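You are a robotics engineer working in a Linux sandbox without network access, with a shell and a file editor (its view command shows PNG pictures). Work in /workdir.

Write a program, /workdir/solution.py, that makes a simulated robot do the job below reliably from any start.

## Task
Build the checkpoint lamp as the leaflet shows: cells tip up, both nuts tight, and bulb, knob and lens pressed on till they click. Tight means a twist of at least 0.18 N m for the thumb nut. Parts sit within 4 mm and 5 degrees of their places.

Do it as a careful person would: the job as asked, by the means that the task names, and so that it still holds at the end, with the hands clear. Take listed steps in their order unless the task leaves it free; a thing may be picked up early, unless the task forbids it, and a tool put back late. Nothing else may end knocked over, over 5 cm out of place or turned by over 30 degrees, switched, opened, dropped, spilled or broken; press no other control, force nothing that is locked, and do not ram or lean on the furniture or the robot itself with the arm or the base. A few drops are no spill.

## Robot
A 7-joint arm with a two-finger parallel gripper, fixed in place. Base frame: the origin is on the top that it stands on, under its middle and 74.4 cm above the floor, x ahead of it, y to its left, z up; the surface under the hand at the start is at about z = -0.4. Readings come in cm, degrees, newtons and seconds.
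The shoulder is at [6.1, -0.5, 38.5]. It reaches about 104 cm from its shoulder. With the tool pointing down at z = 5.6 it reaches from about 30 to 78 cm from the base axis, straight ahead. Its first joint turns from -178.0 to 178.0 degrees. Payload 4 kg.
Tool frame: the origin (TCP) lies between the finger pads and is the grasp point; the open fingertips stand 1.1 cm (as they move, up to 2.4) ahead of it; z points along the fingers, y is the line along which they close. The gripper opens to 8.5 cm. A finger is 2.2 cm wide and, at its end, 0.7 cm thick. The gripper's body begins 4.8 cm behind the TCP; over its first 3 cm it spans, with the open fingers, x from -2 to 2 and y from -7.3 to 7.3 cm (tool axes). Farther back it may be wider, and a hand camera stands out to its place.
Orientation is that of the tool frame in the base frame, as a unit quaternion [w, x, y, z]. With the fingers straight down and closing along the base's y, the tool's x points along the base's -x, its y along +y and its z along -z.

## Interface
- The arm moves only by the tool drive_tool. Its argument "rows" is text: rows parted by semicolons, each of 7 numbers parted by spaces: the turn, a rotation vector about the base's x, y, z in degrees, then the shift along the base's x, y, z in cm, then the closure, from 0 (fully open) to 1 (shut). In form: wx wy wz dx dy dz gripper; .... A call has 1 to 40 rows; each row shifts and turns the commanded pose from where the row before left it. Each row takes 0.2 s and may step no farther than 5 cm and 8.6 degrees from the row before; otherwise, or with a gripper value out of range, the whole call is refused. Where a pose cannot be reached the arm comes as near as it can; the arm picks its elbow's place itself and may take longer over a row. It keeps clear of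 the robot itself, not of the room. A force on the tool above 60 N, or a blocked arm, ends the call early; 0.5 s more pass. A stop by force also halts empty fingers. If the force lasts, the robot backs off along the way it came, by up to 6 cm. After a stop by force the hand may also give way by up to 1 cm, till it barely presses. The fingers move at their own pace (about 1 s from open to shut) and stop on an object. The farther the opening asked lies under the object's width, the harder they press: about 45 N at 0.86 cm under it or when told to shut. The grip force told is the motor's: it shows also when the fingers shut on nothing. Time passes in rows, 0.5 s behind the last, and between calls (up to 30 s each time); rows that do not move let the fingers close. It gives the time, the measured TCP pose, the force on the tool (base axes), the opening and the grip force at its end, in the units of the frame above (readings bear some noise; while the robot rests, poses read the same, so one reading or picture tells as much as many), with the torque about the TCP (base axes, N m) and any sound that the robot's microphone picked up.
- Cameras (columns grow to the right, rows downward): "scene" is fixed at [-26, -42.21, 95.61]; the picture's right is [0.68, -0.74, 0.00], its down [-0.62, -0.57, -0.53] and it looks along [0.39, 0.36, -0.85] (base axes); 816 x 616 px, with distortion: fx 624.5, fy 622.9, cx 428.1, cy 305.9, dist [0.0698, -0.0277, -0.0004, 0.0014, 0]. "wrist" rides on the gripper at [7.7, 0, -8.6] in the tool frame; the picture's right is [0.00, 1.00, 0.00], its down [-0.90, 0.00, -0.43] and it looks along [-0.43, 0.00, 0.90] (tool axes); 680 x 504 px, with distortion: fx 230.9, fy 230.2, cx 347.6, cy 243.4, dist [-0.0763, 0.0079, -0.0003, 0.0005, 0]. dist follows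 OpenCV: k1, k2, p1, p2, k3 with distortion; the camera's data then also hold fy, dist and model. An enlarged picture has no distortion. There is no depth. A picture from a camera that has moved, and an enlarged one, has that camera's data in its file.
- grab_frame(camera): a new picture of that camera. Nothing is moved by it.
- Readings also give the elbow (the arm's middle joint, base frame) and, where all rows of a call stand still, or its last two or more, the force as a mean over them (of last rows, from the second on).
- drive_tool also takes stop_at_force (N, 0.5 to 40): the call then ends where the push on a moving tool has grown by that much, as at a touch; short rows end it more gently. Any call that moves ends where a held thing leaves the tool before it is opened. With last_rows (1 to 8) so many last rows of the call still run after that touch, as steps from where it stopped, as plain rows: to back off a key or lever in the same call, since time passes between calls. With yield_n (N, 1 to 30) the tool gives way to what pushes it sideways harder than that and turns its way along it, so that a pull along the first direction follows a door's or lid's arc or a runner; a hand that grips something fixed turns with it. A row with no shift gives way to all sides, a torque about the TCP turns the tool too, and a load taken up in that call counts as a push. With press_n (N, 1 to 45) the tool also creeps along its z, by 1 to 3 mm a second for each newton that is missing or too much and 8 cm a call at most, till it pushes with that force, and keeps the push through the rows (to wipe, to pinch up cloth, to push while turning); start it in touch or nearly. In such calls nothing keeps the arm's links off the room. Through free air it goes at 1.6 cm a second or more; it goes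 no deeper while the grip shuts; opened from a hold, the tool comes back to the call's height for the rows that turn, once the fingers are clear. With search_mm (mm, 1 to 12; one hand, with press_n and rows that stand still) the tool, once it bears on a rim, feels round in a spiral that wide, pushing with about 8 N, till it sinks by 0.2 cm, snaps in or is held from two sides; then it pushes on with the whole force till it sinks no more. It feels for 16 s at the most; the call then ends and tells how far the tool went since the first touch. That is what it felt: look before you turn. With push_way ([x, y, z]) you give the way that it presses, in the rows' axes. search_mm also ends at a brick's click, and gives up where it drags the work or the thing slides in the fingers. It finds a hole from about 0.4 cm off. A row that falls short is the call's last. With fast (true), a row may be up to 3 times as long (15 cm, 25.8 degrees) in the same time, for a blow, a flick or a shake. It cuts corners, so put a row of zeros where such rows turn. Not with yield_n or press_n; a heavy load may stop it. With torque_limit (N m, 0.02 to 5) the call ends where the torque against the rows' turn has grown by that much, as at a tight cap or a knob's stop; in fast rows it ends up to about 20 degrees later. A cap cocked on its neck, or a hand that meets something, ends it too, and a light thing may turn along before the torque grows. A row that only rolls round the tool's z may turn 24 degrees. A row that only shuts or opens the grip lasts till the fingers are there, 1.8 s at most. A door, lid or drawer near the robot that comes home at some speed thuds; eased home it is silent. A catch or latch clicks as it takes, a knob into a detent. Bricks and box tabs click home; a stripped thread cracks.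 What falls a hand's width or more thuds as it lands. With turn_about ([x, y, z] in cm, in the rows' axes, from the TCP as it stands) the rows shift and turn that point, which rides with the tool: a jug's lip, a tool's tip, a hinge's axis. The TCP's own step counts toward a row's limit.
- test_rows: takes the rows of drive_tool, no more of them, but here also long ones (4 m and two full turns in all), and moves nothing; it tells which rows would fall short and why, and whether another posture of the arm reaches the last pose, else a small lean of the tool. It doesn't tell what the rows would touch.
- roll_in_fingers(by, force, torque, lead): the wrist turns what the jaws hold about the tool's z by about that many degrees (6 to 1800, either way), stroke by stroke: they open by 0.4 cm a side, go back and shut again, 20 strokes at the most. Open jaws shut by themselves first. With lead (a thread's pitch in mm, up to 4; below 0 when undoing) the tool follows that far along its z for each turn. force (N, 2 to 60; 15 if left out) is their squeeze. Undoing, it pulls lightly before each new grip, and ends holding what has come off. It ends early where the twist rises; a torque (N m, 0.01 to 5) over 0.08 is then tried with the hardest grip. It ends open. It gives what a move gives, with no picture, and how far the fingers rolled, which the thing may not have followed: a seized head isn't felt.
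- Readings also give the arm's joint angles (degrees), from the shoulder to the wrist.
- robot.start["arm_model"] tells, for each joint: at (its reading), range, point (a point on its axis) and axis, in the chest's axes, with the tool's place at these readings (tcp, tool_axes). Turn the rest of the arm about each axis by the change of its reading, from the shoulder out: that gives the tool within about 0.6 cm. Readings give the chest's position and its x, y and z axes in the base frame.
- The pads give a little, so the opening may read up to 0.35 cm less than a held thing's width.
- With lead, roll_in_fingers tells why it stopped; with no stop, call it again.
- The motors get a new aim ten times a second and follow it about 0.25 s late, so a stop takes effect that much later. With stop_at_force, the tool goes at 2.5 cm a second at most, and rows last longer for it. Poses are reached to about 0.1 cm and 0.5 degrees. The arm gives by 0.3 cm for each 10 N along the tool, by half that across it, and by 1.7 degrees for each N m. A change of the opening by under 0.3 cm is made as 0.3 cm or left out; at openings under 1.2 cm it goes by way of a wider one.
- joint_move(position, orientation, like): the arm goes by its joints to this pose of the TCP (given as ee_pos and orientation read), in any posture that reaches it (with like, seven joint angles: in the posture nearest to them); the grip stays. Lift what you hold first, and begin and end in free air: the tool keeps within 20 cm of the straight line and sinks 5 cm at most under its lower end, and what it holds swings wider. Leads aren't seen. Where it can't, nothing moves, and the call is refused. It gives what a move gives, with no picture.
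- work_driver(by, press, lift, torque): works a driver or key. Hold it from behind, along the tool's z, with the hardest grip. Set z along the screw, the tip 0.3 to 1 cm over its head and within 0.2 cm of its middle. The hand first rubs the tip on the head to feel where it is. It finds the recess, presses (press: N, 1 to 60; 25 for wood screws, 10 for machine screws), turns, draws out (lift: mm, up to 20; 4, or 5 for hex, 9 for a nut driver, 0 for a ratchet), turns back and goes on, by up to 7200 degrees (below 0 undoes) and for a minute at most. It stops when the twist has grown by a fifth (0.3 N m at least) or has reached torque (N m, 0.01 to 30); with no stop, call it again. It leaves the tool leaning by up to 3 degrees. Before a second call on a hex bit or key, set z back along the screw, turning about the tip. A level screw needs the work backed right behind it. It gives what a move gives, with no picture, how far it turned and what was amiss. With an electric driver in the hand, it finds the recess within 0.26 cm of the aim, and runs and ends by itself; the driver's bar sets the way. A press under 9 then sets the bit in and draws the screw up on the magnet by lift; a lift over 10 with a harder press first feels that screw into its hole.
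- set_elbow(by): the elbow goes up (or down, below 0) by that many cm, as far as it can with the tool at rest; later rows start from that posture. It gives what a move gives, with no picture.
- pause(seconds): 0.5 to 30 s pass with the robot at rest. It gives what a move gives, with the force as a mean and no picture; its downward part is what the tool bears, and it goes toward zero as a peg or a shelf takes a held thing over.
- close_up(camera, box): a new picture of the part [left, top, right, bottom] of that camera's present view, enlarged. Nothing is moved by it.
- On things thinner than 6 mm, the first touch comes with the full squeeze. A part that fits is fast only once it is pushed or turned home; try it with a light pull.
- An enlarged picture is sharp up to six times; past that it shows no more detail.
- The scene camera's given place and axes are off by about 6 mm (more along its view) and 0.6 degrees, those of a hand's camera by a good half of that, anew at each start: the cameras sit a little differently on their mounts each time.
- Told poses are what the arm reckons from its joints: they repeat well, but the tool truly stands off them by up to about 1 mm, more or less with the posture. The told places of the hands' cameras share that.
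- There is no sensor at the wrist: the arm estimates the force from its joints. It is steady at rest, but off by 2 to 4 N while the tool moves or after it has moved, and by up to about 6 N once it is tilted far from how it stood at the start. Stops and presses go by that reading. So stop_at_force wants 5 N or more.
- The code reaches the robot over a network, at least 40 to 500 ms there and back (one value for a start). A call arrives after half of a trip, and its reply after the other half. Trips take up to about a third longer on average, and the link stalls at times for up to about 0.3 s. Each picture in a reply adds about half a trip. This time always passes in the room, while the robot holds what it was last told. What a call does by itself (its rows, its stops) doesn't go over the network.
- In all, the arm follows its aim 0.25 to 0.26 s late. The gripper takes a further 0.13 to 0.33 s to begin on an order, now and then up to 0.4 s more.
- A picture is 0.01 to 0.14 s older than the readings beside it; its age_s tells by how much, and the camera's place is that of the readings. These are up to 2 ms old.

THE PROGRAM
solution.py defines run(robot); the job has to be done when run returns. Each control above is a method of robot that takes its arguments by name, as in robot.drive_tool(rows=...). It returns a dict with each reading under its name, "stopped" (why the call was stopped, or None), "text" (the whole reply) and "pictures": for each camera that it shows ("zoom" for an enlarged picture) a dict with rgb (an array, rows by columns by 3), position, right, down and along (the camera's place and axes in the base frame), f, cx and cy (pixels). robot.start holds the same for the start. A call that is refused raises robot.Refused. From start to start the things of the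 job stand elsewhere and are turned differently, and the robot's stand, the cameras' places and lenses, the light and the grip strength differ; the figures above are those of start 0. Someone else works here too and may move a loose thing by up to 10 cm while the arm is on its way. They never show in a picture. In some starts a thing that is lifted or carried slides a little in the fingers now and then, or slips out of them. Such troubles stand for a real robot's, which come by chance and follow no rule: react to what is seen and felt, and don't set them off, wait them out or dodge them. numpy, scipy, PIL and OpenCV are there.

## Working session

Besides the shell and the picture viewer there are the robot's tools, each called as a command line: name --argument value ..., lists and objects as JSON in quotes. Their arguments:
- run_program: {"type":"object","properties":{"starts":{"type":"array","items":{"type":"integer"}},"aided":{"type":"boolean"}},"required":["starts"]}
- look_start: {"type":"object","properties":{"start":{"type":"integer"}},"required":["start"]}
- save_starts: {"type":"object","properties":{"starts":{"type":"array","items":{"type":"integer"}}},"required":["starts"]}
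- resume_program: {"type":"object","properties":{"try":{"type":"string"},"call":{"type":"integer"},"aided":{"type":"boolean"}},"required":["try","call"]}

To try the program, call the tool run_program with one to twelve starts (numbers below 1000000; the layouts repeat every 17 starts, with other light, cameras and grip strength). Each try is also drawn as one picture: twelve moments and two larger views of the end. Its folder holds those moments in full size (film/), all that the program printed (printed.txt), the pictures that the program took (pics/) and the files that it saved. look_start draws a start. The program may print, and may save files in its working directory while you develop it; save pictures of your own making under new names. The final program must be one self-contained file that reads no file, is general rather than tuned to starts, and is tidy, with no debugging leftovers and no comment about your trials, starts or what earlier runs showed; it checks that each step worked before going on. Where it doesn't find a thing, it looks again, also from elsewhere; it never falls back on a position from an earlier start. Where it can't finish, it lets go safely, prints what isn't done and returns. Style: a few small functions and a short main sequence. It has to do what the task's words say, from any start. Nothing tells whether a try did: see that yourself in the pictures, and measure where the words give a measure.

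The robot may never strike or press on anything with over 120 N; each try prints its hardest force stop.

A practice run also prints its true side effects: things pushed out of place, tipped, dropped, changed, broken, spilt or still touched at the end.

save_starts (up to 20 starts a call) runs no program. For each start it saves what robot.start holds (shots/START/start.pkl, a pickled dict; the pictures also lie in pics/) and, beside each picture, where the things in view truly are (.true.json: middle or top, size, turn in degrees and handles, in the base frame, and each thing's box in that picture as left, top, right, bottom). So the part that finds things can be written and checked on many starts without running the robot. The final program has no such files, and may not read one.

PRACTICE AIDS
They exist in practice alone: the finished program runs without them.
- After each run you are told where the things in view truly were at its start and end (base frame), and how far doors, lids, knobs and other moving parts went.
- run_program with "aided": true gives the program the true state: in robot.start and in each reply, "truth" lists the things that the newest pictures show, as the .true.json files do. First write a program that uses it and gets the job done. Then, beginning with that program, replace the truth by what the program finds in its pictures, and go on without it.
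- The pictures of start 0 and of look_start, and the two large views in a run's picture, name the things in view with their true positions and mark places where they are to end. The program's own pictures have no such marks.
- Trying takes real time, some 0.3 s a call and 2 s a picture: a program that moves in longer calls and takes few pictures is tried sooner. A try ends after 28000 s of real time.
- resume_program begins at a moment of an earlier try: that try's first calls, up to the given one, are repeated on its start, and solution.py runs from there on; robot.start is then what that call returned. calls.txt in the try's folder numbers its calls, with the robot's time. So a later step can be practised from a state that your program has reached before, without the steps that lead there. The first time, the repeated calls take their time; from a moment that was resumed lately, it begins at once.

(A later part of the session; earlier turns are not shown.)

```bash
cd /workdir && sed -n 1,480p src/b.py
```

```text
# ---------------------------------------------------------------- the arm

SHOULDER = np.array([6, 0, 38.5])
UPPER_ARM, FOREARM, HAND = 42.1, 31.4, 31
NEAREST, FARTHEST = 24.6, 71.5
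FULL_OPENING, FINGER_ROOM = 8.53, .8
DOWN = turn(x=180)
CAMERA = shift(7.65, 0, -8.65) @ turn(y=-25.5) @ turn(z=90)
STAND = [((-13, 12.5), (-13, 22), (0, 10.3)), ((-12, 0), (10, 22), (0, 100))]


def fingertip(opening):
    return np.sqrt(32.5 - (opening / 2 - .6) ** 2) - 3.3


def hand_boxes(opening):
    """Boxes round the fingers, the gripper's body, the camera and the wrist, in the tool frame."""
    pad, tip = opening / 2, fingertip(opening)
    half = [((-1.1, 1.1), (pad, pad + .75), (tip - 1.8, tip)), ((-1.4, 1.4), (pad, pad + 1.6), (tip - 4, tip - 1.6)),
            ((-2, 2), (pad, pad + 3.4), (-6, tip - 4)), ((-2, 2), (0, 6.3 + opening / 8), (-9, -4.8)),
            ((-3.8, 3.8), (0, 4.3), (-12, -7.3)), ((4, 10), (0, 1.5), (-12, -7.8)),
            ((-6, 8), (0, 5), (-18, -12)), ((-6, 6), (0, 6), (-38, -22))]
    return [(x, (side * y[0], side * y[1]), z) for x, y, z in half for side in (1, -1)]


def corners(box):
    return np.array(list(product(*box)))


def hand_points(opening):
    return np.vstack([corners([np.linspace(*span, 3) for span in box]) for box in hand_boxes(opening)])


def wrist(poses):
    return poses[..., :3, 3] - HAND * poses[..., :3, 2] - SHOULDER


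def posture(poses):
    """The joint angles for each pose, with the elbow up and the forearm little twisted."""
    x, y, z = wrist(poses).T
    reach = np.clip(length([x, y, z], axis=0), NEAREST - 5, FARTHEST)
    heading = np.arctan2(y, x)
    bend = np.arccos((reach ** 2 - UPPER_ARM ** 2 - FOREARM ** 2) / (2 * UPPER_ARM * FOREARM))
    lean = np.arctan2(np.hypot(x, y), z) - np.arcsin(FOREARM * np.sin(bend) / reach)
    forearm = Rotation.from_euler('ZY', np.c_[heading, lean + bend])
    hand = np.moveaxis(forearm.inv().as_matrix() @ poses[:, :3, :3], 0, -1)
    twist = np.arctan(hand[1, 2] / (hand[0, 2] + 1e-9))
    flex = np.arctan2(hand[0, 2] * np.cos(twist) + hand[1, 2] * np.sin(twist), hand[2, 2])
    roll = np.arctan2(hand[0, 1] - hand[1, 0], -hand[0, 0] - hand[1, 1]) - twist
    return np.degrees([heading, lean, 0 * x, bend, -twist, flex, -roll]).T


def strain(poses):
    """How awkward each pose is for the arm; 100 or more if it, or the way up from it, is out of reach."""
    lean = 1 + poses[:, 2, 2]
    barred = lean > .65
    for height in (16, 12, 9, 6, 3, 0):
        raised = shift(z=height) @ poses
        reach, (twist, flex, roll) = length(wrist(raised), axis=1), posture(raised).T[4:]
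        barred |= (reach < NEAREST) | (reach > FARTHEST) | (abs(flex) > 110)
        barred |= np.maximum(abs(roll), abs(roll + twist)) > 155
    return 100 * barred + (roll / 130) ** 4 + (twist / 120) ** 2 + 8 * lean + (lean / .45) ** 4


def elbow(poses):
    """Where the elbow stands over the table for each pose, and how much room it needs to swing about."""
    heading, lean, _, _, twist, flex, _ = np.radians(posture(poses)).T
    place = SHOULDER[:2] + UPPER_ARM * (np.sin(lean) * [np.cos(heading), np.sin(heading)]).T
    return place, 14 + 20 * abs(np.sin(twist) * np.sin(flex))


def is_like(poses, grip):
    """Which tool poses put the fingers and the hand much where this grip does."""
    _, closing, pointing = np.abs((poses[:, :3, :3] * grip[:3, :3]).sum(1)).T
    return (length((poses - grip)[:, :3, 3], axis=1) < 3) & (closing > .9) & (pointing > .97)


def within_reach(pose):
    """The pose, shifted level as little as the arm needs."""
    x, y, z = wrist(pose)
    limits = np.sqrt(np.maximum(np.square((NEAREST, FARTHEST)) - z ** 2, 100))
    factor = np.clip(np.hypot(x, y), *limits) / np.hypot(x, y) - 1
    return shift(factor * x, factor * y) @ pose


def bearing(point):
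    x, y = point[:2] - SHOULDER[:2]
    return np.degrees(np.arctan2(y, x)), np.hypot(x, y)


def from_polar(heading, radius, height, lean_x=0, lean_y=0, roll=0):
    place = shift(*SHOULDER[:2]) @ turn(z=heading) @ shift(radius, 0, height)
    return place @ turn(lean_x, lean_y) @ turn(z=roll) @ DOWN


def to_polar(pose):
    heading, radius = bearing(pose[:3, 3])
    own = turn(z=-heading) @ pose @ DOWN
    roll = np.degrees(np.arctan2(own[1, 0] - own[0, 1], own[0, 0] + own[1, 1]))
    return np.r_[heading, radius, pose[2, 3], difference(turn(z=roll), own)[:2], roll]


def sweep(start, end):
    """Poses from start to end, straight where far from the robot and round it where near."""
    first, last = to_polar(start), to_polar(end)
    change = np.abs(last - first)
    count = int(max((change[0] + length(change[3:5]) + change[5]) / 7,
                    length(difference(start, end)[3:]) / 2.5)) + 1
    poses = []
    for share in np.arange(1, count) / count:
        polar = first + share * (last - first)
        chord = bearing((start + share * (end - start))[:3, 3])[1]
        polar[1] = max(chord, (1 - share) * min(first[1], 32) + share * min(last[1], 32))
        poses.append(within_reach(from_polar(*polar)))
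    return poses + [end]


def reaching_lean(radius):
    return -np.clip((radius - 22) / 2, 0, 20)


def upright(pose):
    """A pose over this one without its lean, but for a lean that adds to the reach."""
    heading, radius, height, _, lean, roll = to_polar(pose)
    plain = from_polar(heading, radius, height, 0, np.clip(lean, reaching_lean(radius), 0), roll)
    x, y, _ = (wrist(pose) - wrist(plain)) / 2
    return within_reach(shift(x, y, .6 * np.hypot(x, y)) @ plain)


def route(start, end):
    """Short stretches of poses: the hand comes upright, crosses over, and leans as it is to end."""
    if len(sweep(start, end)) < 6:
        return [sweep(start, end)]
    crossing = sweep(upright(start), upright(end))
    return [sweep(start, upright(start)), *np.array_split(crossing, len(crossing) // 10 + 1), sweep(upright(end), end)]


def at_height(pose, height):
    return shift(z=height - pose[2, 3]) @ pose


class Arm:
    """The robot with its latest readings and the part that it holds, in the tool frame."""

    def __init__(self, robot):
        self.robot, self.closure, self.clicked = robot, 0, False
        self.held, self.picked_at, self.lost = None, None, {}
        self.read(robot.start)

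    def read(self, reply):
        rotation = Rotation.from_quat(np.roll(reply['orientation'], -1))
        self.pose = shift(*reply['ee_pos']) @ turn(*rotation.as_rotvec(degrees=True))
        self.joints, self.opening = reply['joint angles'], reply['gripper_width']

    def call(self, control, **arguments):
        """Works one of the robot's controls; tells why it was stopped, if it was."""
        reply = getattr(self.robot, control)(**arguments)
        self.read(reply)
        sounds, stopped = reply['text'].partition('heard:')[2].partition('\n')[0], reply['stopped'] or ''
        self.clicked |= 'snap' in sounds or 'click' in sounds
        if self.held and (self.opening < .5 * self.held.kind.grip_width or 'left the tool' in stopped):
            self.lost[self.held.kind], self.held = self.pose[:3, 3], None
            raise Failed('it slipped out of the fingers')
        return stopped

    def drive(self, steps, **options):
        rows = [' '.join(f'{value:.4f}' for value in (*step, self.closure)) for step in steps]
        return any(self.call('drive_tool', rows=';'.join(rows[first:first + 40]), **options)
                   for first in range(0, len(rows), 40))

    def steps(self, poses, pace):
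        steps = []
        for start, end in zip((self.pose, *poses), poses):
            step = difference(start, end)
            count = int(max(length(step[:3]) / 8.5, length(step[3:]) / pace)) + 1
            steps += [step / count] * count
        return steps

    def go(self, *poses, pace=3):
        if not all(map(self.is_at, poses)) and self.drive(self.steps(poses, pace)):
            raise Failed('the arm was stopped on its way')

    def swing(self, *poses):
        """Goes to the last pose by the joints, which keeps the elbow up; where that is refused, along the poses."""
        end = poses[-1]
        orientation = np.roll(Rotation.from_matrix(end[:3, :3]).as_quat(), 1)
        try:
            if self.call('joint_move', position=end[:3, 3].tolist(), orientation=orientation.tolist(),
                         like=posture(end[None])[0].tolist()):
                raise Failed('the arm was stopped on its way')
        except self.robot.Refused:
            self.go(*poses)

    def feel(self, goal, force=6, pace=.2):
        """Goes toward the goal; tells whether it met something. A true touch stops it twice at one place."""
        for attempt in range(8):
            before = self.pose
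            if not self.drive(self.steps([goal], pace), stop_at_force=force):
                return False
            if attempt and length(difference(before, self.pose)[3:]) < .2:
                break
        return True

    def is_at(self, goal):
        miss = difference(self.pose, goal)
        return length(miss[:3]) < 2 and length(miss[3:]) < .5

    def height_over(self, goal):
        return self.pose[2, 3] - goal[2, 3]

    def raise_elbow(self):
        if abs(self.joints[2]) > 30:
            self.call('set_elbow', by=30)

    def open_to(self, opening):
        self.closure = np.clip(1 - opening / FULL_OPENING, 0, 1)
        self.drive(np.zeros((1, 6)))

    def let_go(self):
        self.held = None
        self.open_to(self.opening + FINGER_ROOM)

    def press(self, force, **options):
        self.drive(np.zeros((10, 6)), press_n=force, push_way=[0, 0, -1], **options)

    def load(self):
        return replace(self.held, pose=self.pose @ self.held.pose)

    def points(self):
        return np.vstack([hand_points(self.opening)] + ([self.held.points()] if self.held else []))


# ---------------------------------------------------------------- the bench

CLUTTER_HEIGHT, LOOK_HEIGHT, KIT_RADIUS = 10.5, 30, 60


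def disc(radius):
    return cv2.getStructuringElement(cv2.MORPH_ELLIPSE, (2 * round(radius) + 1,) * 2)


class Table(Chart):
    """The table's level, where it has been seen, where it is bare, and the grips that proved blocked."""

    def __init__(self):
        super().__init__((20, 0), 100, .25)
        self.level, self.tones, self.blocked = -.5, None, []
        self.seen, self.wooden, self.bare = np.full(self.shape, .02), np.zeros(self.shape), np.zeros(self.shape, bool)

    def footprint(self, *clouds):
        mask = np.zeros(self.shape, np.uint8)
        for points in clouds:
            fill(mask, self.project(points), 1)
        return cv2.dilate(mask, disc(3)) > 0

    def hidden(self, view, parts):
        """Where the parts hide the table from a view."""
        eye = view.eye()
        bundles = [piece.points - eye for part in parts for piece in part.pieces()]
        return self.footprint(*(eye + rays * (self.level - eye[2]) / rays[:, 2:] for rays in bundles))

    def update(self, view, lamp):
        image, seen = self.mosaic([view], self.level)
        warmth = cv2.GaussianBlur((image / COLOUR_WEIGHTS)[..., 1:].sum(2), (0, 0), 2)
        plain = steepness(cv2.GaussianBlur(image, (0, 0), .7)) < .3
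        if self.tones is None:
            self.tones = np.percentile(warmth[plain & (seen > .05)], (2, 70))
        newer = (cv2.erode(seen, disc(3)) > .4 * self.seen) & ~self.hidden(view, lamp)
        self.wooden[newer] = np.interp(warmth[newer], self.tones, (0, 1))
        self.bare[newer] = (plain & (self.wooden > .3))[newer]
        self.seen[newer] = np.maximum(seen, self.seen)[newer]

    def depth(self, mask):
        return cv2.distanceTransform(np.uint8(mask), cv2.DIST_L2, 3) * self.step

    def top(self):
        """The table top without the walls, the leaflet and whatever else is not enclosed by it."""
        labels, _ = ndimage.label(self.depth(self.bare & (self.wooden > .48)) > 1.2)
        roomy = (labels > 0) & (np.bincount(labels.ravel(), self.wooden.ravel() > .8)[labels] * self.step ** 2 > 120)
        labels, _ = ndimage.label(self.depth(ndimage.binary_fill_holes(self.depth(~roomy) < 5)) > 3.6)
        return labels == np.bincount(labels.ravel(), minlength=2)[1:].argmax() + 1

    def lookup(self, layer, points):
        columns, rows = np.clip(np.round(self.project(points)), 0, self.shape[0] - 1).astype(int).T
        return layer[rows, columns].T


class Relief:
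    """How high things surely and possibly stand over the table, leaving out the part that is handled."""

    def __init__(self, table, lamp):
        self.table = table
        solid = np.full(table.shape, table.level, np.float32)
        clouds = [piece.points for part in lamp for piece in part.pieces()] + [corners(box) for box in STAND]
        for points in sorted(clouds, key=lambda points: points[:, 2].max()):
            fill(solid, table.project(points), points[:, 2].max())
        for base in lamp[:1]:
            table.bare |= table.footprint(base.points())
        top, near_robot = table.top(), lathe(None, (22, 0), at=SHOULDER).points[:, :2]
        self.wall_distance = table.depth(table.footprint(np.vstack([table.places()[top][::7], near_robot])))
        clutter, beyond = table.depth(~table.bare), table.depth(~top & (solid <= table.level + .1))
        self.sure = np.maximum(solid, table.level + np.minimum(4 * clutter - 1, 2) + np.minimum(1.5 * beyond, 30))
        self.likely = np.maximum(self.sure, table.level + CLUTTER_HEIGHT * (clutter > .3))
        possible = np.maximum(self.likely, table.level + np.minimum(20 * beyond, 60))
        self.layers = [(cv2.dilate(heights, disc(margin / table.step)), weight) for heights, margin, weight in (
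            (self.sure, 0, 10), (self.sure, .5, 2), (self.sure, 1.5, .4), (possible, .25, 2), (possible, 2, .4))]

    def overlap(self, heights, poses, points):
        placed = moved(poses, points)
        return (self.table.lookup(heights, placed) - placed[..., 2]).max(-1)

    def crowding(self, poses, points):
        """How short of room the elbow and these points of the tool are at each pose."""
        place, need = elbow(poses)
        cost = np.maximum(need - self.table.lookup(self.wall_distance, place), 0) ** 2
        return cost + sum(weight * np.log1p(np.maximum(self.overlap(heights, poses, points), 0))
                          for heights, weight in self.layers)

    def cost(self, poses, points):
        blocked = sum(is_like(poses, grip) for grip in self.table.blocked)
        return strain(poses) + self.crowding(poses, points) + 15 * blocked

    def safe_height(self, poses, points):
        """The tool's height at which these points pass over all that can be passed over."""
        heights = cv2.dilate(self.likely * (self.likely < 50), disc(8))
        return min((poses[:, 2, 3] + self.overlap(heights, poses, points)).max() + 2.5, 40)


class Bench:
    """All that is known: the arm, the camera's mount, the table, the wide views and the lamp so far."""

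    def __init__(self, robot):
        self.arm, self.mount, self.table = Arm(robot), np.eye(4), Table()
        self.views, self.lamp, self.home, self.scale = [], [], None, .97

    def relief(self):
        return Relief(self.table, self.lamp)

    def deck(self):
        """The part that the next one is put on."""
        return [part for part in self.lamp if part.kind in SLABS][-1]

    def picture(self, box):
        reply = self.arm.robot.close_up(camera='wrist', box=[int(value) for value in box])
        view = View(reply['pictures']['zoom'], self.mount)
        for finger in hand_boxes(self.arm.opening)[:10]:
            view.hide(moved(self.arm.pose, corners(finger)))
        view.clear = cv2.erode(view.clear, disc(view.f / 100))
        return view

    def close_view(self, part, margin=1.5):
        lens = self.arm.robot.start['pictures']['wrist']
        local = moved(inverse(self.arm.pose @ CAMERA), part.points())
        rays = local[:, :2] / np.maximum(local[:, 2:], 3)
        pixels = rays / (1 - lens['dist'][0] * (rays ** 2).sum(1))[:, None] * lens['f'] + (lens['cx'], lens['cy'])
        size = np.array(lens['rgb'].shape[1::-1])
        share = np.clip(((np.ptp(pixels, axis=0) + 2 * margin * lens['f'] / local[:, 2].mean()) / size).max(), .2, 1)
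        corner = np.clip((pixels.min(0) + pixels.max(0) - share * size) / 2, 0, (1 - share) * size)
        view = self.picture([*corner, *corner + share * size])
        if self.arm.held and self.arm.held.kind is not part.kind:
            view.hide(self.arm.load().points())
        return view

    def wide_views(self):
        views = [self.picture(box) for box in ((0, 0, 420, 311), (260, 0, 680, 311))]
        for view in views:
            if self.arm.held:
                view.hide(self.arm.load().points())
            self.table.update(view, self.lamp)
        self.views = [view for view in self.views if length(view.eye() - views[0].eye()) > 12] + views
        return views

    def forget(self, points):
        """Blanks what the kept views show round these points, because it has changed."""
        for view in self.views:
            view.hide(points)

    def travel(self, goal):
        """Up, across over everything, and down to the goal; the last way down feels for obstacles."""
        arm = self.arm
        way = np.concatenate([[arm.pose], *route(arm.pose, goal)])
        safe = self.relief().safe_height(way, arm.points())
        start, end = (within_reach(at_height(pose, max(safe, pose[2, 3]))) for pose in (arm.pose, goal))
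        arm.go(start)
        arm.raise_elbow()
        for stretch in route(start, end):
            if not arm.is_at(stretch[-1]):
                arm.swing(*stretch)
        if not arm.is_at(goal):
            arm.feel(goal, 10, pace=1)
        if not arm.is_at(goal):
            raise Failed('the arm did not get there')

    def approach(self, pose):
        """Goes to a pose to look from, or as near to it from the robot's side of the lamp as the walls allow."""
        relief, points = self.relief(), self.arm.points()
        way = (from_polar(bearing(self.lamp[0].middle())[0], 25, 0) - pose)[:2, 3]
        shares = np.linspace(0, 1, 16)
        poses = [shift(*share * way) @ pose for share in shares]
        poses = np.array([within_reach(at_height(pose, max(pose[2, 3], relief.safe_height(pose[None], points))))
                          for pose in poses])
        self.travel(poses[np.argmin(relief.crowding(poses, points) + shares * length(way) / 3)])

    def look_over(self, point):
        heading, radius = bearing(point)
        heading, radius = np.clip(heading, -120, 100), np.clip(radius - 8, 29 if heading > 70 else 22, 68)
        self.approach(within_reach(from_polar(heading, radius, LOOK_HEIGHT, 0, reaching_lean(radius))))
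        return self.wide_views()

    def look_at(self, part, tool, distance=22, slant=20):
        """A close view of the part, with the hand turned like the given tool pose."""
        self.approach(viewpoint(part, tool, distance, slant, self.arm.held))
        return self.close_view(part)


def above(part, roll=0):
    return from_polar(*bearing(part.middle()), LOOK_HEIGHT, roll=roll)


def viewpoint(part, tool, distance, slant, held=None):
    """The tool's pose from which the camera sees the part at that slant, past the fingers and their load."""
    limit = 40 if not held else -6 if held.kind in (COVER, LENS) else 5
    angle = np.clip(np.degrees(np.arcsin(tool[2, 0])) + slant, -8, limit)
    place = part.middle() - tool[:3, :3] @ (CAMERA[:3, 3] + distance * turn(y=-angle)[:3, 2])
    return shift(*place - tool[:3, 3]) @ tool


# ---------------------------------------------------------------- looking for parts

GOOD_SCORE, FAIR_SCORE = .34, .17


def find(views, kind, scale, level, centre, radius, allowed, tips=(0,)):
    """The best match for a part that rests at this level in one of these ways, or None."""
    found = []
    for tipped in tips:
        yaws = range(0, 360, 15) if tipped == 90 else range(0, 180, 10) if kind in SLABS else [0]
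        shapes = [resting(kind, scale, level, tipped, yaw) for yaw in yaws]
        near = [seed for seed in seeds(views, shapes, centre, radius) if length((seed.middle() - centre)[:2]) < radius]
        for seed in list(filter(allowed, near))[:6]:
            found += [measure(views, way) for way in likely_ways(views, seed)]
    return best_of(found)


def find_loose(bench, views, kind, centre, radius, ruled_out=()):
    """The best match on the table; a part that has fallen may also lie any way up, or on the lamp."""
    table, deck = bench.table, bench.deck()
    off_table = table.depth(~table.top())
    taken = [*ruled_out, *(part.middle() for part in bench.lamp[bench.lamp.index(deck):] if part.kind is not BASE)]

    def is_new(part):
        return all(length((part.middle() - spot)[:2]) > 2 for spot in taken)

    def is_over_lamp(part):
        return (np.abs(moved(inverse(deck.pose), part.middle())[0, :2]) < (10.5, 6)).all()

    def is_on_table(part):
        return is_new(part) and not is_over_lamp(part) and table.lookup(off_table, part.points()).min() < 2

    if kind not in bench.arm.lost or kind is COVER:
        return find(views, kind, bench.scale, table.level, centre, radius, is_on_table, [90 * (kind is BULB)])
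    levels = [(table.level, is_on_table),
              (deck.at(0, 0, BASE_DECK if deck.kind is BASE else COVER_DECK)[2, 3], lambda part: is_new(part) and is_over_lamp(part))]
    return best_of(find(views, kind, bench.scale, level, centre, radius, allowed, (0, 90, 180)) for level, allowed in levels)


def unseen_spot(bench, views, centre, visited):
    """The place of the table nearest to the centre that none of these views shows well, or None."""
    grid = np.dstack([Chart(centre, KIT_RADIUS, 4).places(), np.zeros((KIT_RADIUS // 2 + 1,) * 2)])
    seen = np.max([sight(view, grid) for view in views], axis=0)
    inside = bench.table.lookup(bench.table.depth(bench.table.top()), grid) > 4
    spots = [spot for spot in grid[inside & (seen < .35)] if length((spot - centre)[:2]) < KIT_RADIUS - 10
             and abs(bearing(spot)[0]) < 115 and all(length((spot - old)[:2]) > 12 for old in visited)]
    return min(spots, key=lambda spot: length(spot - centre), default=None)


def confirm(bench, guess):
    """The part at a guessed place as new views from two sides show it, or None."""
```

```bash
cd /workdir && sed -n 481,1100p src/b.py
```

```text
    spot, inward = guess.middle(), bench.lamp[0].middle() - guess.middle()
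    views = bench.look_over(spot + 15 * inward / length(inward[:2])) + bench.look_over(spot)
    part = find_loose(bench, views, guess.kind, spot, 4)
    if part and part.score > FAIR_SCORE and part.kind in bench.arm.lost:
        bench.arm.open_to(FULL_OPENING)
        views = [bench.look_at(part, above(part, roll), 20, 35) for roll in (-50, 50)]
        part = find_loose(bench, views, guess.kind, spot, 4)
    return part if part and part.score > GOOD_SCORE else None


def locate(bench, kind):
    """Goes to the likeliest places for a loose part, then to places that this search has not seen yet."""
    centre, older = bench.arm.lost.get(kind, bench.lamp[0].middle()), bench.views[:-2]
    ruled_out, visited = [], []
    for _ in range(24):
        guess = find_loose(bench, bench.views, kind, centre, KIT_RADIUS, ruled_out)
        newer = [view for view in bench.views if view not in older]
        if guess and guess.score > FAIR_SCORE:
            if part := confirm(bench, guess):
                return part
            ruled_out.append(guess.middle())
        elif (spot := unseen_spot(bench, newer, centre, visited)) is not None:
            visited.append(spot)
            bench.look_over(spot)
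        else:
            break
    bench.arm.lost[kind] = bench.lamp[0].middle()
    raise Failed('it is nowhere to be seen')


def survey(bench):
    """Rises over everything, looks round and finds the base."""
    arm = bench.arm
    heading = bearing(arm.pose[:3, 3])[0]
    arm.go(at_height(arm.pose, 45))
    arm.go(shift(*from_polar(heading, 34, 45)[:3, 3] - arm.pose[:3, 3]) @ arm.pose)
    for side in (1, 0, -1):
        arm.swing(*sweep(arm.pose, from_polar(np.copysign(25, heading) * side, 28, 45)))
        bench.wide_views()
    shapes = [resting(BASE, bench.scale, bench.table.level, 0, yaw) for yaw in range(0, 180, 10)]
    found = []
    for seed in seeds(bench.views, shapes, (35, 0), 55)[:4]:
        found.append(fit(best_views(bench.views, seed)[:1], seed, [X, Y, Z, YAW], reaches=(1, .6, .4, .2, .1)))
    if not found:
        raise Failed('the base is nowhere to be seen')
    bench.lamp = [best_of(found)]


def calibrate(bench):
    """Views the base from all sides; that gives the camera's mount, the kit's size and the table's level."""
    base = bench.lamp[0]
    views = bench.look_over(base.middle())
    base = fit(bench.views, base, [X, Y, Z, YAW, SIZE], reaches=(1, 1, .6, .4))
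    bench.table.bare |= bench.table.hidden(views[0], [base])
    relief, rolls = bench.relief(), np.arange(-150, 151, 10)
    for wish, tilt, distance in ((-90, 0, 20), (-90, 30, 26), (-90, -30, 24), (0, 0, 21), (90, -30, 24),
                                 (90, 30, 26), (90, 0, 20), (140, 0, 30)):
        tools = [above(base, roll) @ turn(y=tilt) for roll in rolls]
        poses = np.array([within_reach(viewpoint(base, tool, distance, 8)) for tool in tools])
        costs = relief.cost(poses, hand_points(FULL_OPENING)) + np.abs(rolls - wish) / 20
        if costs.min() < 20:
            views.append(bench.look_at(base, poses[costs.argmin()], distance, 8))
    base = fit(views, base, [X, Y, Z, YAW, SIZE, *MOUNT], reaches=(1.5, 1, 1, .6, .4, .25, .15, .1, .1))
    if base.score < .5:
        raise Failed('the base could not be measured')
    bench.lamp, bench.scale, bench.table.level = [base], base.scale, base.pose[2, 3]


def sight_lamp(bench, roll=0):
    """Measures where the lamp stands now; looks for it from above if it has been moved."""
    for _ in range(3):
        deck = bench.deck()
        others = [part for part in bench.lamp if part is not deck]
        found = fit([bench.look_at(deck, above(deck, roll), 26, 8)], deck, [X, Y, YAW], others)
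        settled = found.score > .5
        if not settled:
            views = bench.look_over(deck.middle())
            found = find(views, deck.kind, bench.scale, deck.pose[2, 3], deck.middle(), 15, None)
            if not found or found.score < FAIR_SCORE:
                continue
            found = found if found.pose[:3, 0] @ deck.pose[:3, 0] > 0 else swivelled(found, 180)
        bench.lamp = [replace(part, pose=found.pose @ inverse(deck.pose) @ part.pose) for part in bench.lamp]
        if settled:
            return
    raise Failed('the lamp could not be measured')


# ---------------------------------------------------------------- picking and placing

def grips(part):
    """Tool poses that pinch the part on its axis, clear of its shoulder and of what it rests on.

    There is one array of them for each angle between the tool and the part.
    """
    kind, axis = part.kind, part.pose[:3, 2]
    centre, ahead = part.at(0, 0, kind.grip_height), fingertip(kind.grip_width * part.scale)
    room = centre[2, 3] - min(part.points()[:, 2].min(), part.pose[2, 3]) - .17
    for tilt in range(-180, 180, 5):
        poses = []
        for spin in kind.spins:
            pose = centre @ turn(z=spin) @ DOWN @ turn(y=tilt)
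            lean, cant, steep = pose[2, 0], abs(pose[2, 1]), -pose[2, 2]
            if steep > .35 and cant < .1:
                across = lean * (.55 if room > .8 else 1)
                spare = room - abs(lean) * (1.1 - abs(across))
                tip = pose @ shift(across, 0, min(kind.grip_depth * part.scale, spare / steep))
                lowest = moved(inverse(part.pose) @ tip, np.array([(-1.1, 0, 0), (1.1, 0, 0)]))[:, 2].min()
                poses.append(shift(*axis * max(kind.shoulder * part.scale + .2 - lowest, 0)) @ tip @ shift(z=-ahead))
        if poses:
            yield np.array(poses)


def open_hand(part):
    return hand_points(part.kind.grip_width * part.scale + FINGER_ROOM)


Plan = namedtuple('Plan', 'cost pick put')


def plans(relief, part, goals, extra=0):
    """For each way to hold the part: the best tool poses to pick it and to put it at one of the goals."""
    is_round = part.kind not in SLABS
    for picks in grips(part):
        costs = relief.cost(picks, open_hand(part))
        for k in np.argsort(costs)[:1 if is_round else None]:
            hold = inverse(part.pose) @ picks[k]
            puts = goals @ turn(z=-is_round * np.degrees(np.arctan2(hold[0, 1], -hold[1, 1]))) @ hold
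            more = relief.cost(puts, open_hand(part)) + extra
            yield Plan(costs[k] + more.min(), picks[k], puts[more.argmin()])


def cheapest(options):
    return min(options, key=lambda plan: plan.cost, default=Plan(np.inf, None, None))


def seats(bench, kind, spot):
    """The poses in which a part may be let go at a spot of the lamp; the cover's pin has to be within reach."""
    seat = shift(z=kind.drop) @ bench.deck().at(*spot)
    if kind is COVER:
        handy = min(NEAREST + 2, bearing(seat[:3, 3])[1])
        return np.array([way for way in (seat, seat @ turn(z=180)) if bearing((way @ shift(*PIN))[:3, 3])[1] > handy])
    return np.array([seat @ turn(z=spin) for spin in kind.spins])


def detour(bench, relief, part):
    """A plan that sets the part down in the open, so that it can be gripped better.

    The bulb cannot stand and stays on its side. A part on its head is laid on its side, the ring past it.
    """
    table, radius = bench.table, length(part.points() - part.middle(), axis=1).max()
    spots = np.array([from_polar(*polar, 0)[:3, 3] for polar in product(range(-100, 76, 8), range(32, 60, 5))])
    room = table.lookup(table.depth(relief.likely < table.level + .5), spots) - radius
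    way = length(spots - part.middle(), axis=1) + length(spots - bench.lamp[0].middle(), axis=1)
    tipped = 90 if part.kind is BULB else 0 if part.tipped() < 180 else 70 if part.kind is RING else 90
    rests = [resting(part.kind, part.scale, table.level, tipped, yaw).pose for yaw in range(0, 360, 15)]
    goals = np.array([shift(*spot) @ rest for spot in spots for rest in rests])
    extra = np.repeat(way / 15 - np.minimum(room, 6) + 10 * np.maximum(1 - room, 0), len(rests))
    if tipped == 90:
        regrip = shift(z=part.kind.grip_height) @ turn(z=180) @ DOWN @ turn(y=-45) @ shift(z=-2)
        extra += relief.cost(goals @ regrip, open_hand(part))
    best = np.argsort(extra)[:144]
    goals, extra = goals[best], extra[best] - extra.min()
    if tipped:
        goals, extra = np.vstack([goals, goals @ turn(z=180)]), np.tile(extra, 2)
    return cheapest(plans(relief, part, goals, extra))


def descend(arm, goal, heights):
    """Goes down over the goal by stages, aiming anew at each; tells whether it met something."""
    return any(arm.feel(shift(z=height) @ goal) for height in heights)


def pick(bench, part, tool):
    """Measures the part once more from just over it and grips it. A grip counts as blocked till it has worked."""
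    arm, width = bench.arm, part.kind.grip_width * part.scale
    top = part.points()[:, 2].max() - moved(tool, open_hand(part))[:, 2].min()
    arm.open_to(width + FINGER_ROOM)
    bench.table.blocked.append(tool)
    bench.travel(shift(z=top + 1.2) @ tool)
    view = bench.close_view(part)
    found = measure([view], part)
    if found.score < FAIR_SCORE or length(found.middle() - part.middle()) > .7:
        raise Failed('it is no longer where it was seen')
    if part.tipped() == 90:
        found = fit([view, *bench.views[-2:]], part, [X, Y, Z, YAW])
    tool = found.pose @ inverse(part.pose) @ tool
    for sidestep in (0, .35, -.35):
        descend(arm, tool @ shift(y=sidestep), (top + .4, .3, 0))
        if arm.height_over(tool) < .35:
            break
    else:
        raise Failed('the hand met something beside it')
    arm.open_to(0)
    if abs(arm.opening - width) > .35:
        raise Failed('the fingers did not close on it')
    own = inverse(arm.pose) @ found.pose
    sideways = (own @ shift(z=part.kind.grip_height * part.scale))[1, 3]
    arm.held, arm.picked_at = replace(found, pose=shift(y=-sideways) @ own), arm.pose
    bench.table.blocked.clear()
    bench.forget(found.points())


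def set_down(bench, tool):
    bench.travel(shift(z=2) @ tool)
    if not bench.arm.feel(shift(z=-1.5) @ tool):
        raise Failed('there is nothing to set it on')
    bench.arm.let_go()


def look_again(bench):
    """Looks anew at the place where the hand has been."""
    place = at_height(bench.arm.pose, 0)
    bench.forget(moved(place, lathe(None, (13, 0), (13, 6)).points))
    bench.look_over(place[:3, 3])


def tall_neighbours(bench, part):
    """The lens if it stands near the part: it is the one loose part that reaches up to the gripper's body."""
    lens = part.kind is not LENS and find_loose(bench, bench.views, LENS, part.middle(), 30)
    return [lens] if lens and lens.score > FAIR_SCORE else []


def fetch(bench, kind, spot):
    """Takes a part so that it can be put on its spot; tells the tool's pose there."""
    for _ in range(4):
        part = locate(bench, kind)
        bench.table.bare |= bench.table.hidden(bench.views[-1], [part])
        relief = Relief(bench.table, bench.lamp + tall_neighbours(bench, part))
        options = plans(relief, part, seats(bench, kind, spot))
        plan = cheapest(option for option in options if kind is not NUT or option.put[2, 2] < -.999)
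        roundabout = detour(bench, relief, part)
        if plan.cost < roundabout.cost + 8:
            pick(bench, part, plan.pick)
            return plan.put
        pick(bench, part, roundabout.pick)
        set_down(bench, roundabout.put)
        look_again(bench)
    raise Failed('it could not be gripped as needed')


def cover_in_hand(bench):
    """The held cover as the camera sees it; it can turn round its socket between the fingers."""
    arm = bench.arm
    seen = fit([bench.close_view(arm.load(), 1)], arm.load(), [X, Y, Z, YAW], reaches=(1, .5, .3, .2, .1))
    if seen.score < .4:
        raise Failed('it has slid in the fingers')
    return replace(arm.held, pose=arm.held.pose @ turn(z=difference(arm.load().pose, seen.pose)[2]))


def stud_offset(bench, spot, tool):
    """How far the stud stands off the middle of its hole in the cover."""
    stud = Part(STUD, bench.deck().at(*spot), bench.scale)
    found = fit([bench.look_at(stud, tool, 18)], stud, [X, Y], reaches=(.25, .15, .1, .05))
    return (found.pose - stud.pose)[:3, 3]


def aim(bench, spot, tool):
    """The tool's pose, turned much like the given one, that puts the held part on its spot."""
    arm, kind = bench.arm, bench.arm.held.kind
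    if kind is COVER:
        bench.travel(shift(z=kind.entry + 3) @ tool)
        arm.held = cover_in_hand(bench)
    else:
        sight_lamp(bench, to_polar(tool)[5])
    goals = seats(bench, kind, spot) @ inverse(arm.held.pose)
    if kind is NUT:
        goals = shift(*stud_offset(bench, spot, tool)) @ goals
    return min(goals, key=lambda goal: length(difference(goal, tool)[:3]))


def insert(bench, goal):
    """Lowers the held part till it bears, and feels round for its seat if it bears too early."""
    arm, kind = bench.arm, bench.arm.held.kind
    entry = kind.entry * bench.scale - kind.drop
    bench.travel(shift(z=entry + 2) @ goal)
    arm.clicked = False
    touched = descend(arm, goal, (entry + 1.2, entry + .7, entry + .3, 0 if kind.drop else -.8))
    if not touched and not kind.drop:
        raise Failed('it met no seat')
    if arm.height_over(goal) > min(.75 * entry, 1.3):
        arm.press(10, search_mm=4)
    if arm.height_over(goal) > np.clip(.75 * entry, .6, 1.3):
        raise Failed('it does not go in')


def leave(arm, goal):
    arm.let_go()


def click_home(arm, goal):
    for force in (20, 32, 45, 45):
        if not arm.clicked:
            arm.press(force)
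    if not arm.clicked:
        raise Failed('it does not click')
    arm.let_go()


def screw_tight(arm, goal):
    width, arm.held = arm.opening, None
    for _ in range(8):
        stopped = arm.call('roll_in_fingers', by=1800, force=15, torque=.3, lead=2.5)
        arm.open_to(width + FINGER_ROOM)
        if 'torque asked' in stopped:
            return
        arm.feel(at_height(arm.pose, goal[2, 3] + .3))
    raise Failed('it does not come tight')


def inspect(bench, part):
    """Looks whether a part sits as it should, from other sides too if need be, and takes it into the lamp."""
    bench.lamp.append(part)
    try:
        sight_lamp(bench)
    finally:
        part = bench.lamp.pop()
    for roll in (0, 80, -80):
        found = measure([bench.look_at(part, above(part, roll), 26)], part, bench.lamp)
        if found.score > FAIR_SCORE and length(found.middle() - part.middle()) < .35:
            return bench.lamp.append(part)
    raise Failed('it does not sit on its place')


def install(bench, kind, spot, fasten):
    tool = fetch(bench, kind, spot)
    goal = aim(bench, spot, tool)
    seated = Part(kind, shift(z=-kind.drop) @ goal @ bench.arm.held.pose, bench.scale)
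    insert(bench, goal)
    fasten(bench.arm, goal)
    inspect(bench, seated)


def stud_room(poses, scale):
    """How far both studs stand beyond the nearest place that an upright hand can reach."""
    studs = moved(poses, np.array([(*stud, 0) for stud in STUDS]) * scale)
    return length((studs - SHOULDER)[..., :2], axis=-1).min(-1) - NEAREST


def better_place(bench):
    """A pose near the one in which the base was found, with more room at the studs."""
    moves = np.array([move for move in product(np.arange(-4, 4.1, .5), np.arange(-4, 4.1, .5), range(-24, 25, 4))
                      if length(move[:2]) < 4.1])
    goals = np.array([shift(x, y) @ bench.home @ turn(z=yaw) for x, y, yaw in moves])
    lack = np.maximum(2 - stud_room(goals, bench.scale), 0)
    rim = corners([np.linspace(-12.7, 12.7, 26), np.linspace(-8.2, 8.2, 17), [.5]]) * bench.scale
    crowding = (bench.table.lookup(Relief(bench.table, []).sure, moved(goals, rim)) > bench.table.level + .5).sum(1)
    return goals[np.argmin(10 * lack ** 2 + crowding + length(moves / (1, 1, 6), axis=1))]


def slide_base(bench, goal):
    """Slides the base with two fingers that stand loosely in its bores; a second pull takes up the arm's give."""
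    arm, base = bench.arm, bench.lamp[0]
    plan = cheapest(plan for plan in plans(Relief(bench.table, []), base, goal[None]) if plan.pick[2, 2] < -.9)
    arm.open_to(BASE.grip_width * base.scale + 1.8)
    bench.travel(shift(z=3) @ plan.pick)
    if fit([bench.close_view(base)], base, [X, Y]).score < .4 or descend(arm, plan.pick, (2, 0)):
        raise Failed('it is no longer where it was seen')
    arm.open_to(BASE.grip_width * base.scale + .35)
    arm.feel(plan.put, 30)
    arm.feel(plan.put, 30)
    arm.open_to(BASE.grip_width * base.scale + 1.8)
    bench.lamp = [replace(base, pose=goal)]
    sight_lamp(bench)


def find_base(bench):
    survey(bench)
    calibrate(bench)
    bench.home = bench.lamp[0].pose


def make_room(bench):
    if stud_room(bench.lamp[0].pose, bench.scale) < .6:
        slide_base(bench, better_place(bench))
    if stud_room(bench.lamp[0].pose, bench.scale) < 0:
        raise Failed('its studs are too near the robot')


def recover(bench):
    """Puts back what the hand holds, and rises to look at what has happened."""
    if bench.arm.held:
        set_down(bench, bench.arm.picked_at)
    else:
        bench.arm.let_go()
    look_again(bench)
    if bench.home is not None:
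        with suppress(Failed):
            sight_lamp(bench)


def persist(bench, name, step, *arguments):
    """Tries a step till it works; tells whether it did."""
    for attempt in range(8):
        try:
            if attempt:
                recover(bench)
            step(bench, *arguments)
            return True
        except (Failed, bench.arm.robot.Refused) as failure:
            print(f'{name}: {failure}')
    return False


def withdraw(bench):
    if bench.arm.held:
        set_down(bench, bench.arm.picked_at)
    bench.travel(from_polar(0, 30, 40))


STEPS = [('finding the base', find_base),
         ('placing the base', make_room),
         *[('cell', install, CELL, (*bore, 1.8), leave) for bore in BORES],
         ('cover', install, COVER, (0, 0, BASE_DECK), leave),
         *[('thumb nut', install, NUT, (*stud, COVER_DECK), screw_tight) for stud in STUDS],
         ('reflector ring', install, RING, (0, 0, COVER_DECK), leave),
         ('bulb', install, BULB, (0, 0, 4.56), click_home),
         ('knob', install, KNOB, (*PIN, COVER_DECK), click_home),
         ('lens', install, LENS, (0, 0, COVER_DECK), click_home)]


def run(robot):
    bench, steps = Bench(robot), list(STEPS)
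    while steps and persist(bench, *steps[0]):
        steps.pop(0)
    persist(bench, 'hand', withdraw)
    print('Not done: ' + ', '.join(step[0] for step in steps) if steps else 'The lamp is built.')
```

```bash
cd /workdir && cat src/hooks.py src/drops.py dev/mock.py dev/fallen.py dev/lg.sh; cat /tmp/t.py; ls runs; ls runs/020* | head -30
```

```text
# ======== development hooks
import time as _t, pickle as _pk, traceback as _tb, os as _os
np.set_printoptions(precision=2, suppress=True, linewidth=200)
_LOG = open('log.txt', 'w'); _S = dict(n=0, t0=_t.time(), k=0, depth=0, clock=0)
def log(*a): print(f"[{_S['n']} {_S['clock']:.0f}s]", *a, file=_LOG, flush=True)
def _d(x):
    if isinstance(x, Part): return f"<{x.kind.name} {x.pose[:3,3]} z{x.pose[:3,2].round(3).tolist()} yaw{np.degrees(np.arctan2(x.pose[1,0],x.pose[0,0])):.1f} s{x.scale:.3f} sc{x.score:.2f}>"
    if isinstance(x, Plan): return f"<plan {x.cost:.1f} {to_polar(x.pick).round().tolist()} {to_polar(x.put).round().tolist()}>"
    if isinstance(x, Kind): return x.name
    if isinstance(x, np.ndarray) and x.shape == (4, 4): return f"{x[:3,3]}{to_polar(x)[3:].round(1).tolist()}"
    if isinstance(x, (np.ndarray, tuple, float, int, str, bool)): return str(x)[:90]
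    return ''
def _wrap(name):
    f = globals()[name]
    def g(*a, **k):
        try: r = f(*a, **k)
        except Failed as e: log(name, 'FAILED', e); raise
        log(name, *[_d(x) for x in a if isinstance(x, Kind)], '->', _d(r)); return r
    globals()[name] = g
for _n in 'find_loose locate cheapest pick cover_in_hand stud_offset aim insert unseen_spot calibrate better_place slide_base inspect sight_lamp recover'.split():
    if _n in globals(): _wrap(_n)
_vi = View.__init__
def _vinit(self, picture, mount): _vi(self, picture, mount); self.rgb = picture['rgb']; self.n = _S['n']
View.__init__ = _vinit
_fit = fit
def fit(views, part, free, *a, **k):
    r = _fit(views, part, free, *a, **k)
    if views[-1].f > 420 or len(free) > 3 or (len(views) == 1 and part.kind in (BASE, COVER) and views[0].n == _S['n']):
        log('  fit', _d(r), 'd', difference(part.pose, r.pose), ('mount %s' % difference(np.eye(4), views[0].mount)) if len(free) > 8 else '')
        v = views[-1]; im = np.ascontiguousarray(np.uint8(v.rgb)[..., ::-1]); im[v.clear == 0] //= 2
        for p in r.pieces(): cv2.polylines(im, [np.int32(cv2.convexHull(np.float32(v.project(p.points))) * 16)], True, (0, 255, 0), 1, cv2.LINE_AA, 4)
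        cv2.imwrite(f"fit{v.n:04d}_{part.kind.name.split()[-1]}.jpg", im)
    return r
_me = measure
def measure(views, part, *a):
    r = _me(views, part, *a)
    if len(views) == 1: log('  measure', part.kind.name, 'score %.2f' % r.score)
    return r
class _Robot:
    def __init__(s, r): s.r = r; s.start = r.start; s.Refused = r.Refused
    def __getattr__(s, name):
        def call(**k):
            
            try: r = getattr(s.r, name)(**k)
            except s.Refused as e: log('   . REFUSED', name, np.round(k.get('position', 0)), np.round(k.get('like', 0)), str(e)[:40]); raise
            _S['n'] += 1; _S['clock'] = r.get('clock', _S['clock'])
            if 'ee_pos' in r and name != 'close_up':
                std = ('clock', 'ee_pos', 'orientation', 'contact_f', 'ft_t', 'gripper_', 'joint', 'elbow', 'chest', 'mean force', 'truth')
                log('   .', name[:5], k['rows'].count(';') + 1 if 'rows' in k else '', *[f'{a[:6]}={b}' for a, b in k.items() if a in ('stop_at_force', 'press_n', 'search_mm', 'by', 'torque')], r['ee_pos'], 'F', r['contact_force'], 'Tz', r['ft_torque'][2], 'w', r['gripper_width'], 'q', [round(q) for q in r['joint angles']], ' / '.join(l[:170] for l in r['text'].split('\n') if not l.startswith(std)).replace('the force on the tool changed by as much as was asked; the commanded pose now lies on the row\'s line, as far along as the tool got', 'TOUCH'))
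            bn = _S.get('bench')
            if r.get('truth'): _S['truth'] = r['truth']
            if name == 'close_up' and r.get('truth') and bn and _S.get('kind') in bn.arm.lost: _pk.dump((r['truth'], bn.arm.pose, bn.arm.opening, {**r['pictures']['zoom'], 'rgb': cv2.imencode('.png', np.uint8(r['pictures']['zoom']['rgb']))[1]}), open(f"view{_S['n']:04d}.pkl", 'wb'))
            if name == 'close_up' and r.get('truth') and bn and bn.arm.held:
                m = bn.arm.load().middle(); t = min(r['truth'], key=lambda t: length(t['centre'] - m) if 'centre' in t else 99)
                log('  TRUE', t['name'], 'off', t['centre'] - m, 'tool', bn.arm.pose[:3, :3].T @ (t['centre'] - m), 'tilt', t.get('tilt'), 'yaw', t.get('yaw'), _d(bn.arm.load())[-30:])
            return r
        return call
_bi = Bench.__init__
def _binit(self, robot): _bi(self, robot); _S['bench'] = self
Bench.__init__ = _binit
def _map(tag):
    b = _S['bench']; r = b.relief(); im = np.uint8(np.clip(np.dstack([r.layers[3][0] * 6, r.sure * 12, ~b.table.bare * 160]), 0, 255))
    cv2.imwrite(f'map{_S["n"]:04d}_{tag}.png', im.transpose(1, 0, 2)[::-1, ::-1][100:560])
_inst = install
def install(bench, kind, *a):
    _S['kind'] = kind
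    _map(kind.name.split()[-1]); log('==== install', kind.name, 'real', round(_t.time() - _S['t0']), 'cpu', round(_t.process_time()))
    _pk.dump(dict(mount=bench.mount, scale=bench.scale, level=bench.table.level, warm=None, wooden=np.uint8(bench.table.wooden * 255), bare=np.packbits(bench.table.bare), lamp=[(p.kind.name, p.pose) for p in bench.lamp]), open(f"state{_S['n']:04d}.pkl", 'wb'))
    return _inst(bench, kind, *a)
STEPS = [(s[0], install if s[1] is _inst else s[1], *s[2:]) for s in STEPS]
import builtins as _b; _print = _b.print
def print(*a, **k):
    if 'file' not in k:
        log('PRINT', *a); a = (_S['n'], *a)
        if 'DROP' in a[1]: return
    _print(*a, **k)
_run = run
def run(robot):
    try: _run(_Robot(robot))
    except Exception: log(_tb.format_exc()); print(_tb.format_exc()[-300:])
    log('end real', round(_t.time() - _S['t0']), 'cpu', round(_t.process_time()))
# ---- dev only: let each kind fall once from a lift, shorten the rest
_fetch, _todo = fetch, {CELL: 2, COVER: 1, NUT: 2, RING: 1, BULB: 1, KNOB: 1, LENS: 1}
def fetch(bench, kind, spot):
    r = _fetch(bench, kind, spot)
    if _todo[kind] and _S.get('last') != (kind, spot):
        _todo[kind] -= 1; _S['last'] = (kind, spot); arm = bench.arm
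        arm.go(within_reach(shift(z=8) @ arm.pose)); arm.closure = 1 - (arm.opening + 1.2) / FULL_OPENING
        arm.lost[kind], arm.held = arm.pose[:3, 3], None
        arm.drive([(0, 0, 0, 0, 0, 1.8)] * 4)
        raise Failed('DROP')
    return r
def _short(arm, goal):
    w, arm.held = arm.opening, None; arm.call('roll_in_fingers', by=200, force=15, torque=.3, lead=2.5); arm.open_to(w + FINGER_ROOM)
STEPS = [(*s[:-1], _short) if s[-1] is screw_tight else s for k, s in enumerate(STEPS) if k not in (3, 4)]
_persist = persist
def persist(bench, name, *a):
    ok = _persist(bench, name, *a)
    if not ok: print('GAVE UP', name)
    return ok or name in ('cell', 'thumb nut', 'reflector ring', 'bulb', 'knob')
_loc = locate
def locate(bench, kind):
    p = _loc(bench, kind); m = p.middle()
    t = min(_S.get('truth') or [{}], key=lambda t: length(t['centre'] - m) if 'centre' in t else 99)
    if t: log('  LOCATED', kind.name, 'tipped', p.tipped(), 'score %.2f' % p.score, 'true', t['name'], 'tilt', t.get('tilt'), 'off', t['centre'] - m)
    return p
import sys,glob,pickle,time,json
exec(open('/workdir/src/a.py').read()+open('/workdir/src/b.py').read())
np.set_printoptions(precision=2,suppress=True,linewidth=200)
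KINDS={k.name:k for k in (BASE,COVER,CELL,NUT,RING,BULB,KNOB,LENS)}
class Mock:
    class Refused(Exception): pass
    def __init__(s): s.p=from_polar(0,30,30); s.start=s.r(); s.log=[]
    def r(s): return {'ee_pos':s.p[:3,3],'orientation':np.roll(Rotation.from_matrix(s.p[:3,:3]).as_quat(),1),'joint angles':posture(s.p[None])[0],'gripper_width':4,'text':'','stopped':None}
    def joint_move(s,position,orientation,like): s.p=shift(*position); s.p[:3,:3]=Rotation.from_quat(np.roll(orientation,-1)).as_matrix(); s.log.append(('J',to_polar(s.p).round(),np.round(like))); return s.r()
    def drive_tool(s,rows,**k):
        for r in rows.split(';'):
            v=list(map(float,r.split())); t=s.p[:3,3]+v[3:6]; s.p=turn(*v[:3])@s.p; s.p[:3,3]=t
        s.log.append(('D',to_polar(s.p).round())); return s.r()
def bench_from(d,k=-1):
    st=pickle.load(open(sorted(glob.glob(f'/workdir/runs/{d}/state*.pkl'))[k],'rb')); b=Bench(Mock()); b.mount[:]=st['mount']; b.scale=st['scale']; t=b.table
    t.level=st['level']; t.wooden=st.get('wooden',np.full(t.shape,255))/255; t.bare=np.unpackbits(st['bare'])[:801*801].reshape(801,801)>0
    b.lamp=[Part(KINDS[n],p,b.scale) for n,p in st['lamp']]; b.home=b.lamp[0].pose; return b
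def place(b,kind,x,y,tipped,yaw): p=resting(kind,b.scale,b.table.level,tipped,yaw); return replace(p,pose=shift(x,y)@p.pose)
def show(p): return f"{p.cost:.1f} {to_polar(p.pick).round()} {to_polar(p.put).round()}" if p.pick is not None else 'none'
# offline cases for fallen parts: (start, call, kind, wide views, close views, truth)
exec(open('/workdir/dev/mock.py').read())
import re,os
NAMES={COVER:'lamp cover',CELL:'lamp cell',NUT:'thumb nut',RING:'reflector ring',BULB:'plug-in bulb',KNOB:'switch knob',LENS:'amber lens'}
def loadview(f,mount):
    truth,pose,opening,p=pickle.load(open(f,'rb')); p['rgb']=cv2.imdecode(p['rgb'],1); v=View(p,mount); v.rgb=p['rgb']; v.truth=truth
    for box in hand_boxes(opening)[:10]: v.hide(moved(pose,corners(box)))
    v.clear=cv2.erode(v.clear,disc(v.f/100)); return v
def cases(run):
    for d in sorted(glob.glob(f'/workdir/runs/{run}_start*')):
        L=open(d+'/log.txt').read().split('\n'); fs=sorted(glob.glob(d+'/view*.pkl')); b=bench_from(os.path.basename(d),0); seen=[]
        for k,l in enumerate(L):
            m=re.match(r'\[(\d+) .*find_loose (.*) -> <',l)
            if not m: continue
            n=int(m[1]); f=f'{d}/view{n:04d}.pkl'; kind=KINDS[m[2]]
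            if f not in fs or f'{d}/view{n-1:04d}.pkl' in fs or fs.index(f)<5 or not any('fit <'+kind.name in x for x in L[k-2:k]): continue
            i=fs.index(f)
            if int(fs[i-2][-8:-4])-int(fs[i-3][-8:-4])!=1: continue
            vs=[loadview(g,b.mount) for g in fs[i-1:i+1]]
            ts=[t for t in vs[1].truth+vs[0].truth if t['name']==NAMES[kind]]
            if not ts: continue
            t=min(ts,key=lambda t:length(vs[1].project(np.array([t['centre']]))-(340,250)))
            if any(length(np.subtract(t['centre'],s))<.3 for s in seen): continue
            seen.append(t['centre']); yield d.split('start')[-1],n,kind,b,[loadview(g,b.mount) for g in fs[i-5:i-1]],vs,t
def crop(v,t,part=None,size=150):
    c=np.array([t['centre']]); u=v.project(c)[0]; z=size/(1.5*length(t['size'])*v.f/length(c[0]-v.eye()))
    im=cv2.warpAffine(np.ascontiguousarray(v.rgb[...,::-1]),np.array([[z,0,size/2-z*u[0]],[0,z,size/2-z*u[1]]]),(size,size),flags=cv2.INTER_CUBIC)
    im=np.uint8(255*(im/255)**.65)
    if part:
        for p in part.pieces(): cv2.polylines(im,[np.int32(cv2.convexHull(np.float32((v.project(p.points)-u)*z+size/2))*16)],True,(0,255,0),1,cv2.LINE_AA,4)
    return im
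def sheet(ims,cols):
    ims=list(ims)+[ims[0]*0]*(-len(ims)%cols); cv2.imwrite('/workdir/m.png',np.vstack([np.hstack(ims[k:k+cols]) for k in range(0,len(ims),cols)]))
#!/bin/bash
# lg.sh RUN START FROM TO [width]
awk -v a=$3 -v b=$4 '{n=substr($1,2)+0} n>=a&&n<=b' /workdir/runs/$1_start$2/log.txt | sed -E 's/ +/ /g; s/, /,/g; s/ z\[-?0.0,-?0.0,1.0\]//; s/ s0\.9[0-9]+//; s/ [0-9]+s\]/]/; s/ \. / /; s/out of reach,approached as far as the arm can/OOR/; s/stopped in row/STOP/' | cut -c1-${5:-200}
exec(open('/workdir/dev/fallen.py').read())
_b=best_of
def best_of(p):
    global ALL; ALL=list(p); return _b(ALL)
cnt={}
for s,n,kind,b,w,vs,t in cases(sys.argv[1]):
    key=(kind.name,t['tilt']); cnt[key]=cnt.get(key,0)+1
    if kind is COVER or key==('cell',0) and cnt[key]>2: continue
    p=find(w,kind,b.scale,b.table.level,np.array(t['centre']),4,None,(0,90,180))
    if not p: print(s,n,kind.name,'none'); continue
    ws=[max([q.score for q in ALL if q.tipped()==k],default=0) for k in (0,90,180)]
    r=way_up(vs,p); cs=[max([q.score for q in ALL if q.tipped()==k],default=0) for k in (0,90,180)]
    flip=max([q.score for q in ALL if q.pose[:3,2]@r.pose[:3,2]<-.9],default=0)
    print(s,n,kind.name[-5:],'T',t['tilt'],'wide',np.array(ws),'close',np.array(cs),'flip %.2f'%flip,'OK' if r.tipped()==t['tilt'] else 'BAD',(r.middle()-t['centre']).round(1))
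002_start0
004_start0
005_start0
006_start1
006_start11
007_start1
007_start11
008_start11
009_start11
010_start11
011_start0
011_start1
011_start10
011_start11
011_start2
011_start3
011_start4
011_start5
011_start6
011_start7
011_start8
011_start9
012_start12
012_start13
012_start14
012_start15
012_start16
012_start17
012_start20
012_start25
012_start30
012_start34
012_start40
012_start43
013_start11
013_start13
014_start13
015_start1
015_start11
015_start13
015_start15
016_start11
017_start1
017_start10
017_start11
017_start12
017_start2
017_start3
017_start4
017_start5
017_start6
017_start7
017_start8
017_start9
018_start1
018_start10
018_start13
018_start14
018_start17
018_start2
018_start6
018_start9
019_start0
019_start26
019_start27
019_start28
019_start32
019_start33
019_start35
019_start42
019_start48
019_start57
019_start64
019_start88
020_start103
020_start105
020_start106
020_start108
020_start112
020_start116
020_start117
020_start118
runs/020_start103:
calls.txt
film
film.png
fit0005_base.jpg
fit0008_base.jpg
fit0010_base.jpg
fit0014_base.jpg
fit0041_base.jpg
fit0054_cell.jpg
fit0067_base.jpg
fit0077_cell.jpg
fit0080_cell.jpg
fit0083_cell.jpg
fit0091_base.jpg
fit0102_base.jpg
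fit0104_cell.jpg
fit0113_cell.jpg
fit0116_cell.jpg
fit0121_cell.jpg
fit0133_base.jpg
fit0143_cell.jpg
fit0148_cell.jpg
fit0156_cell.jpg
fit0166_base.jpg
fit0178_base.jpg
fit0180_cell.jpg
fit0190_cover.jpg
fit0198_base.jpg
fit0208_cover.jpg
```

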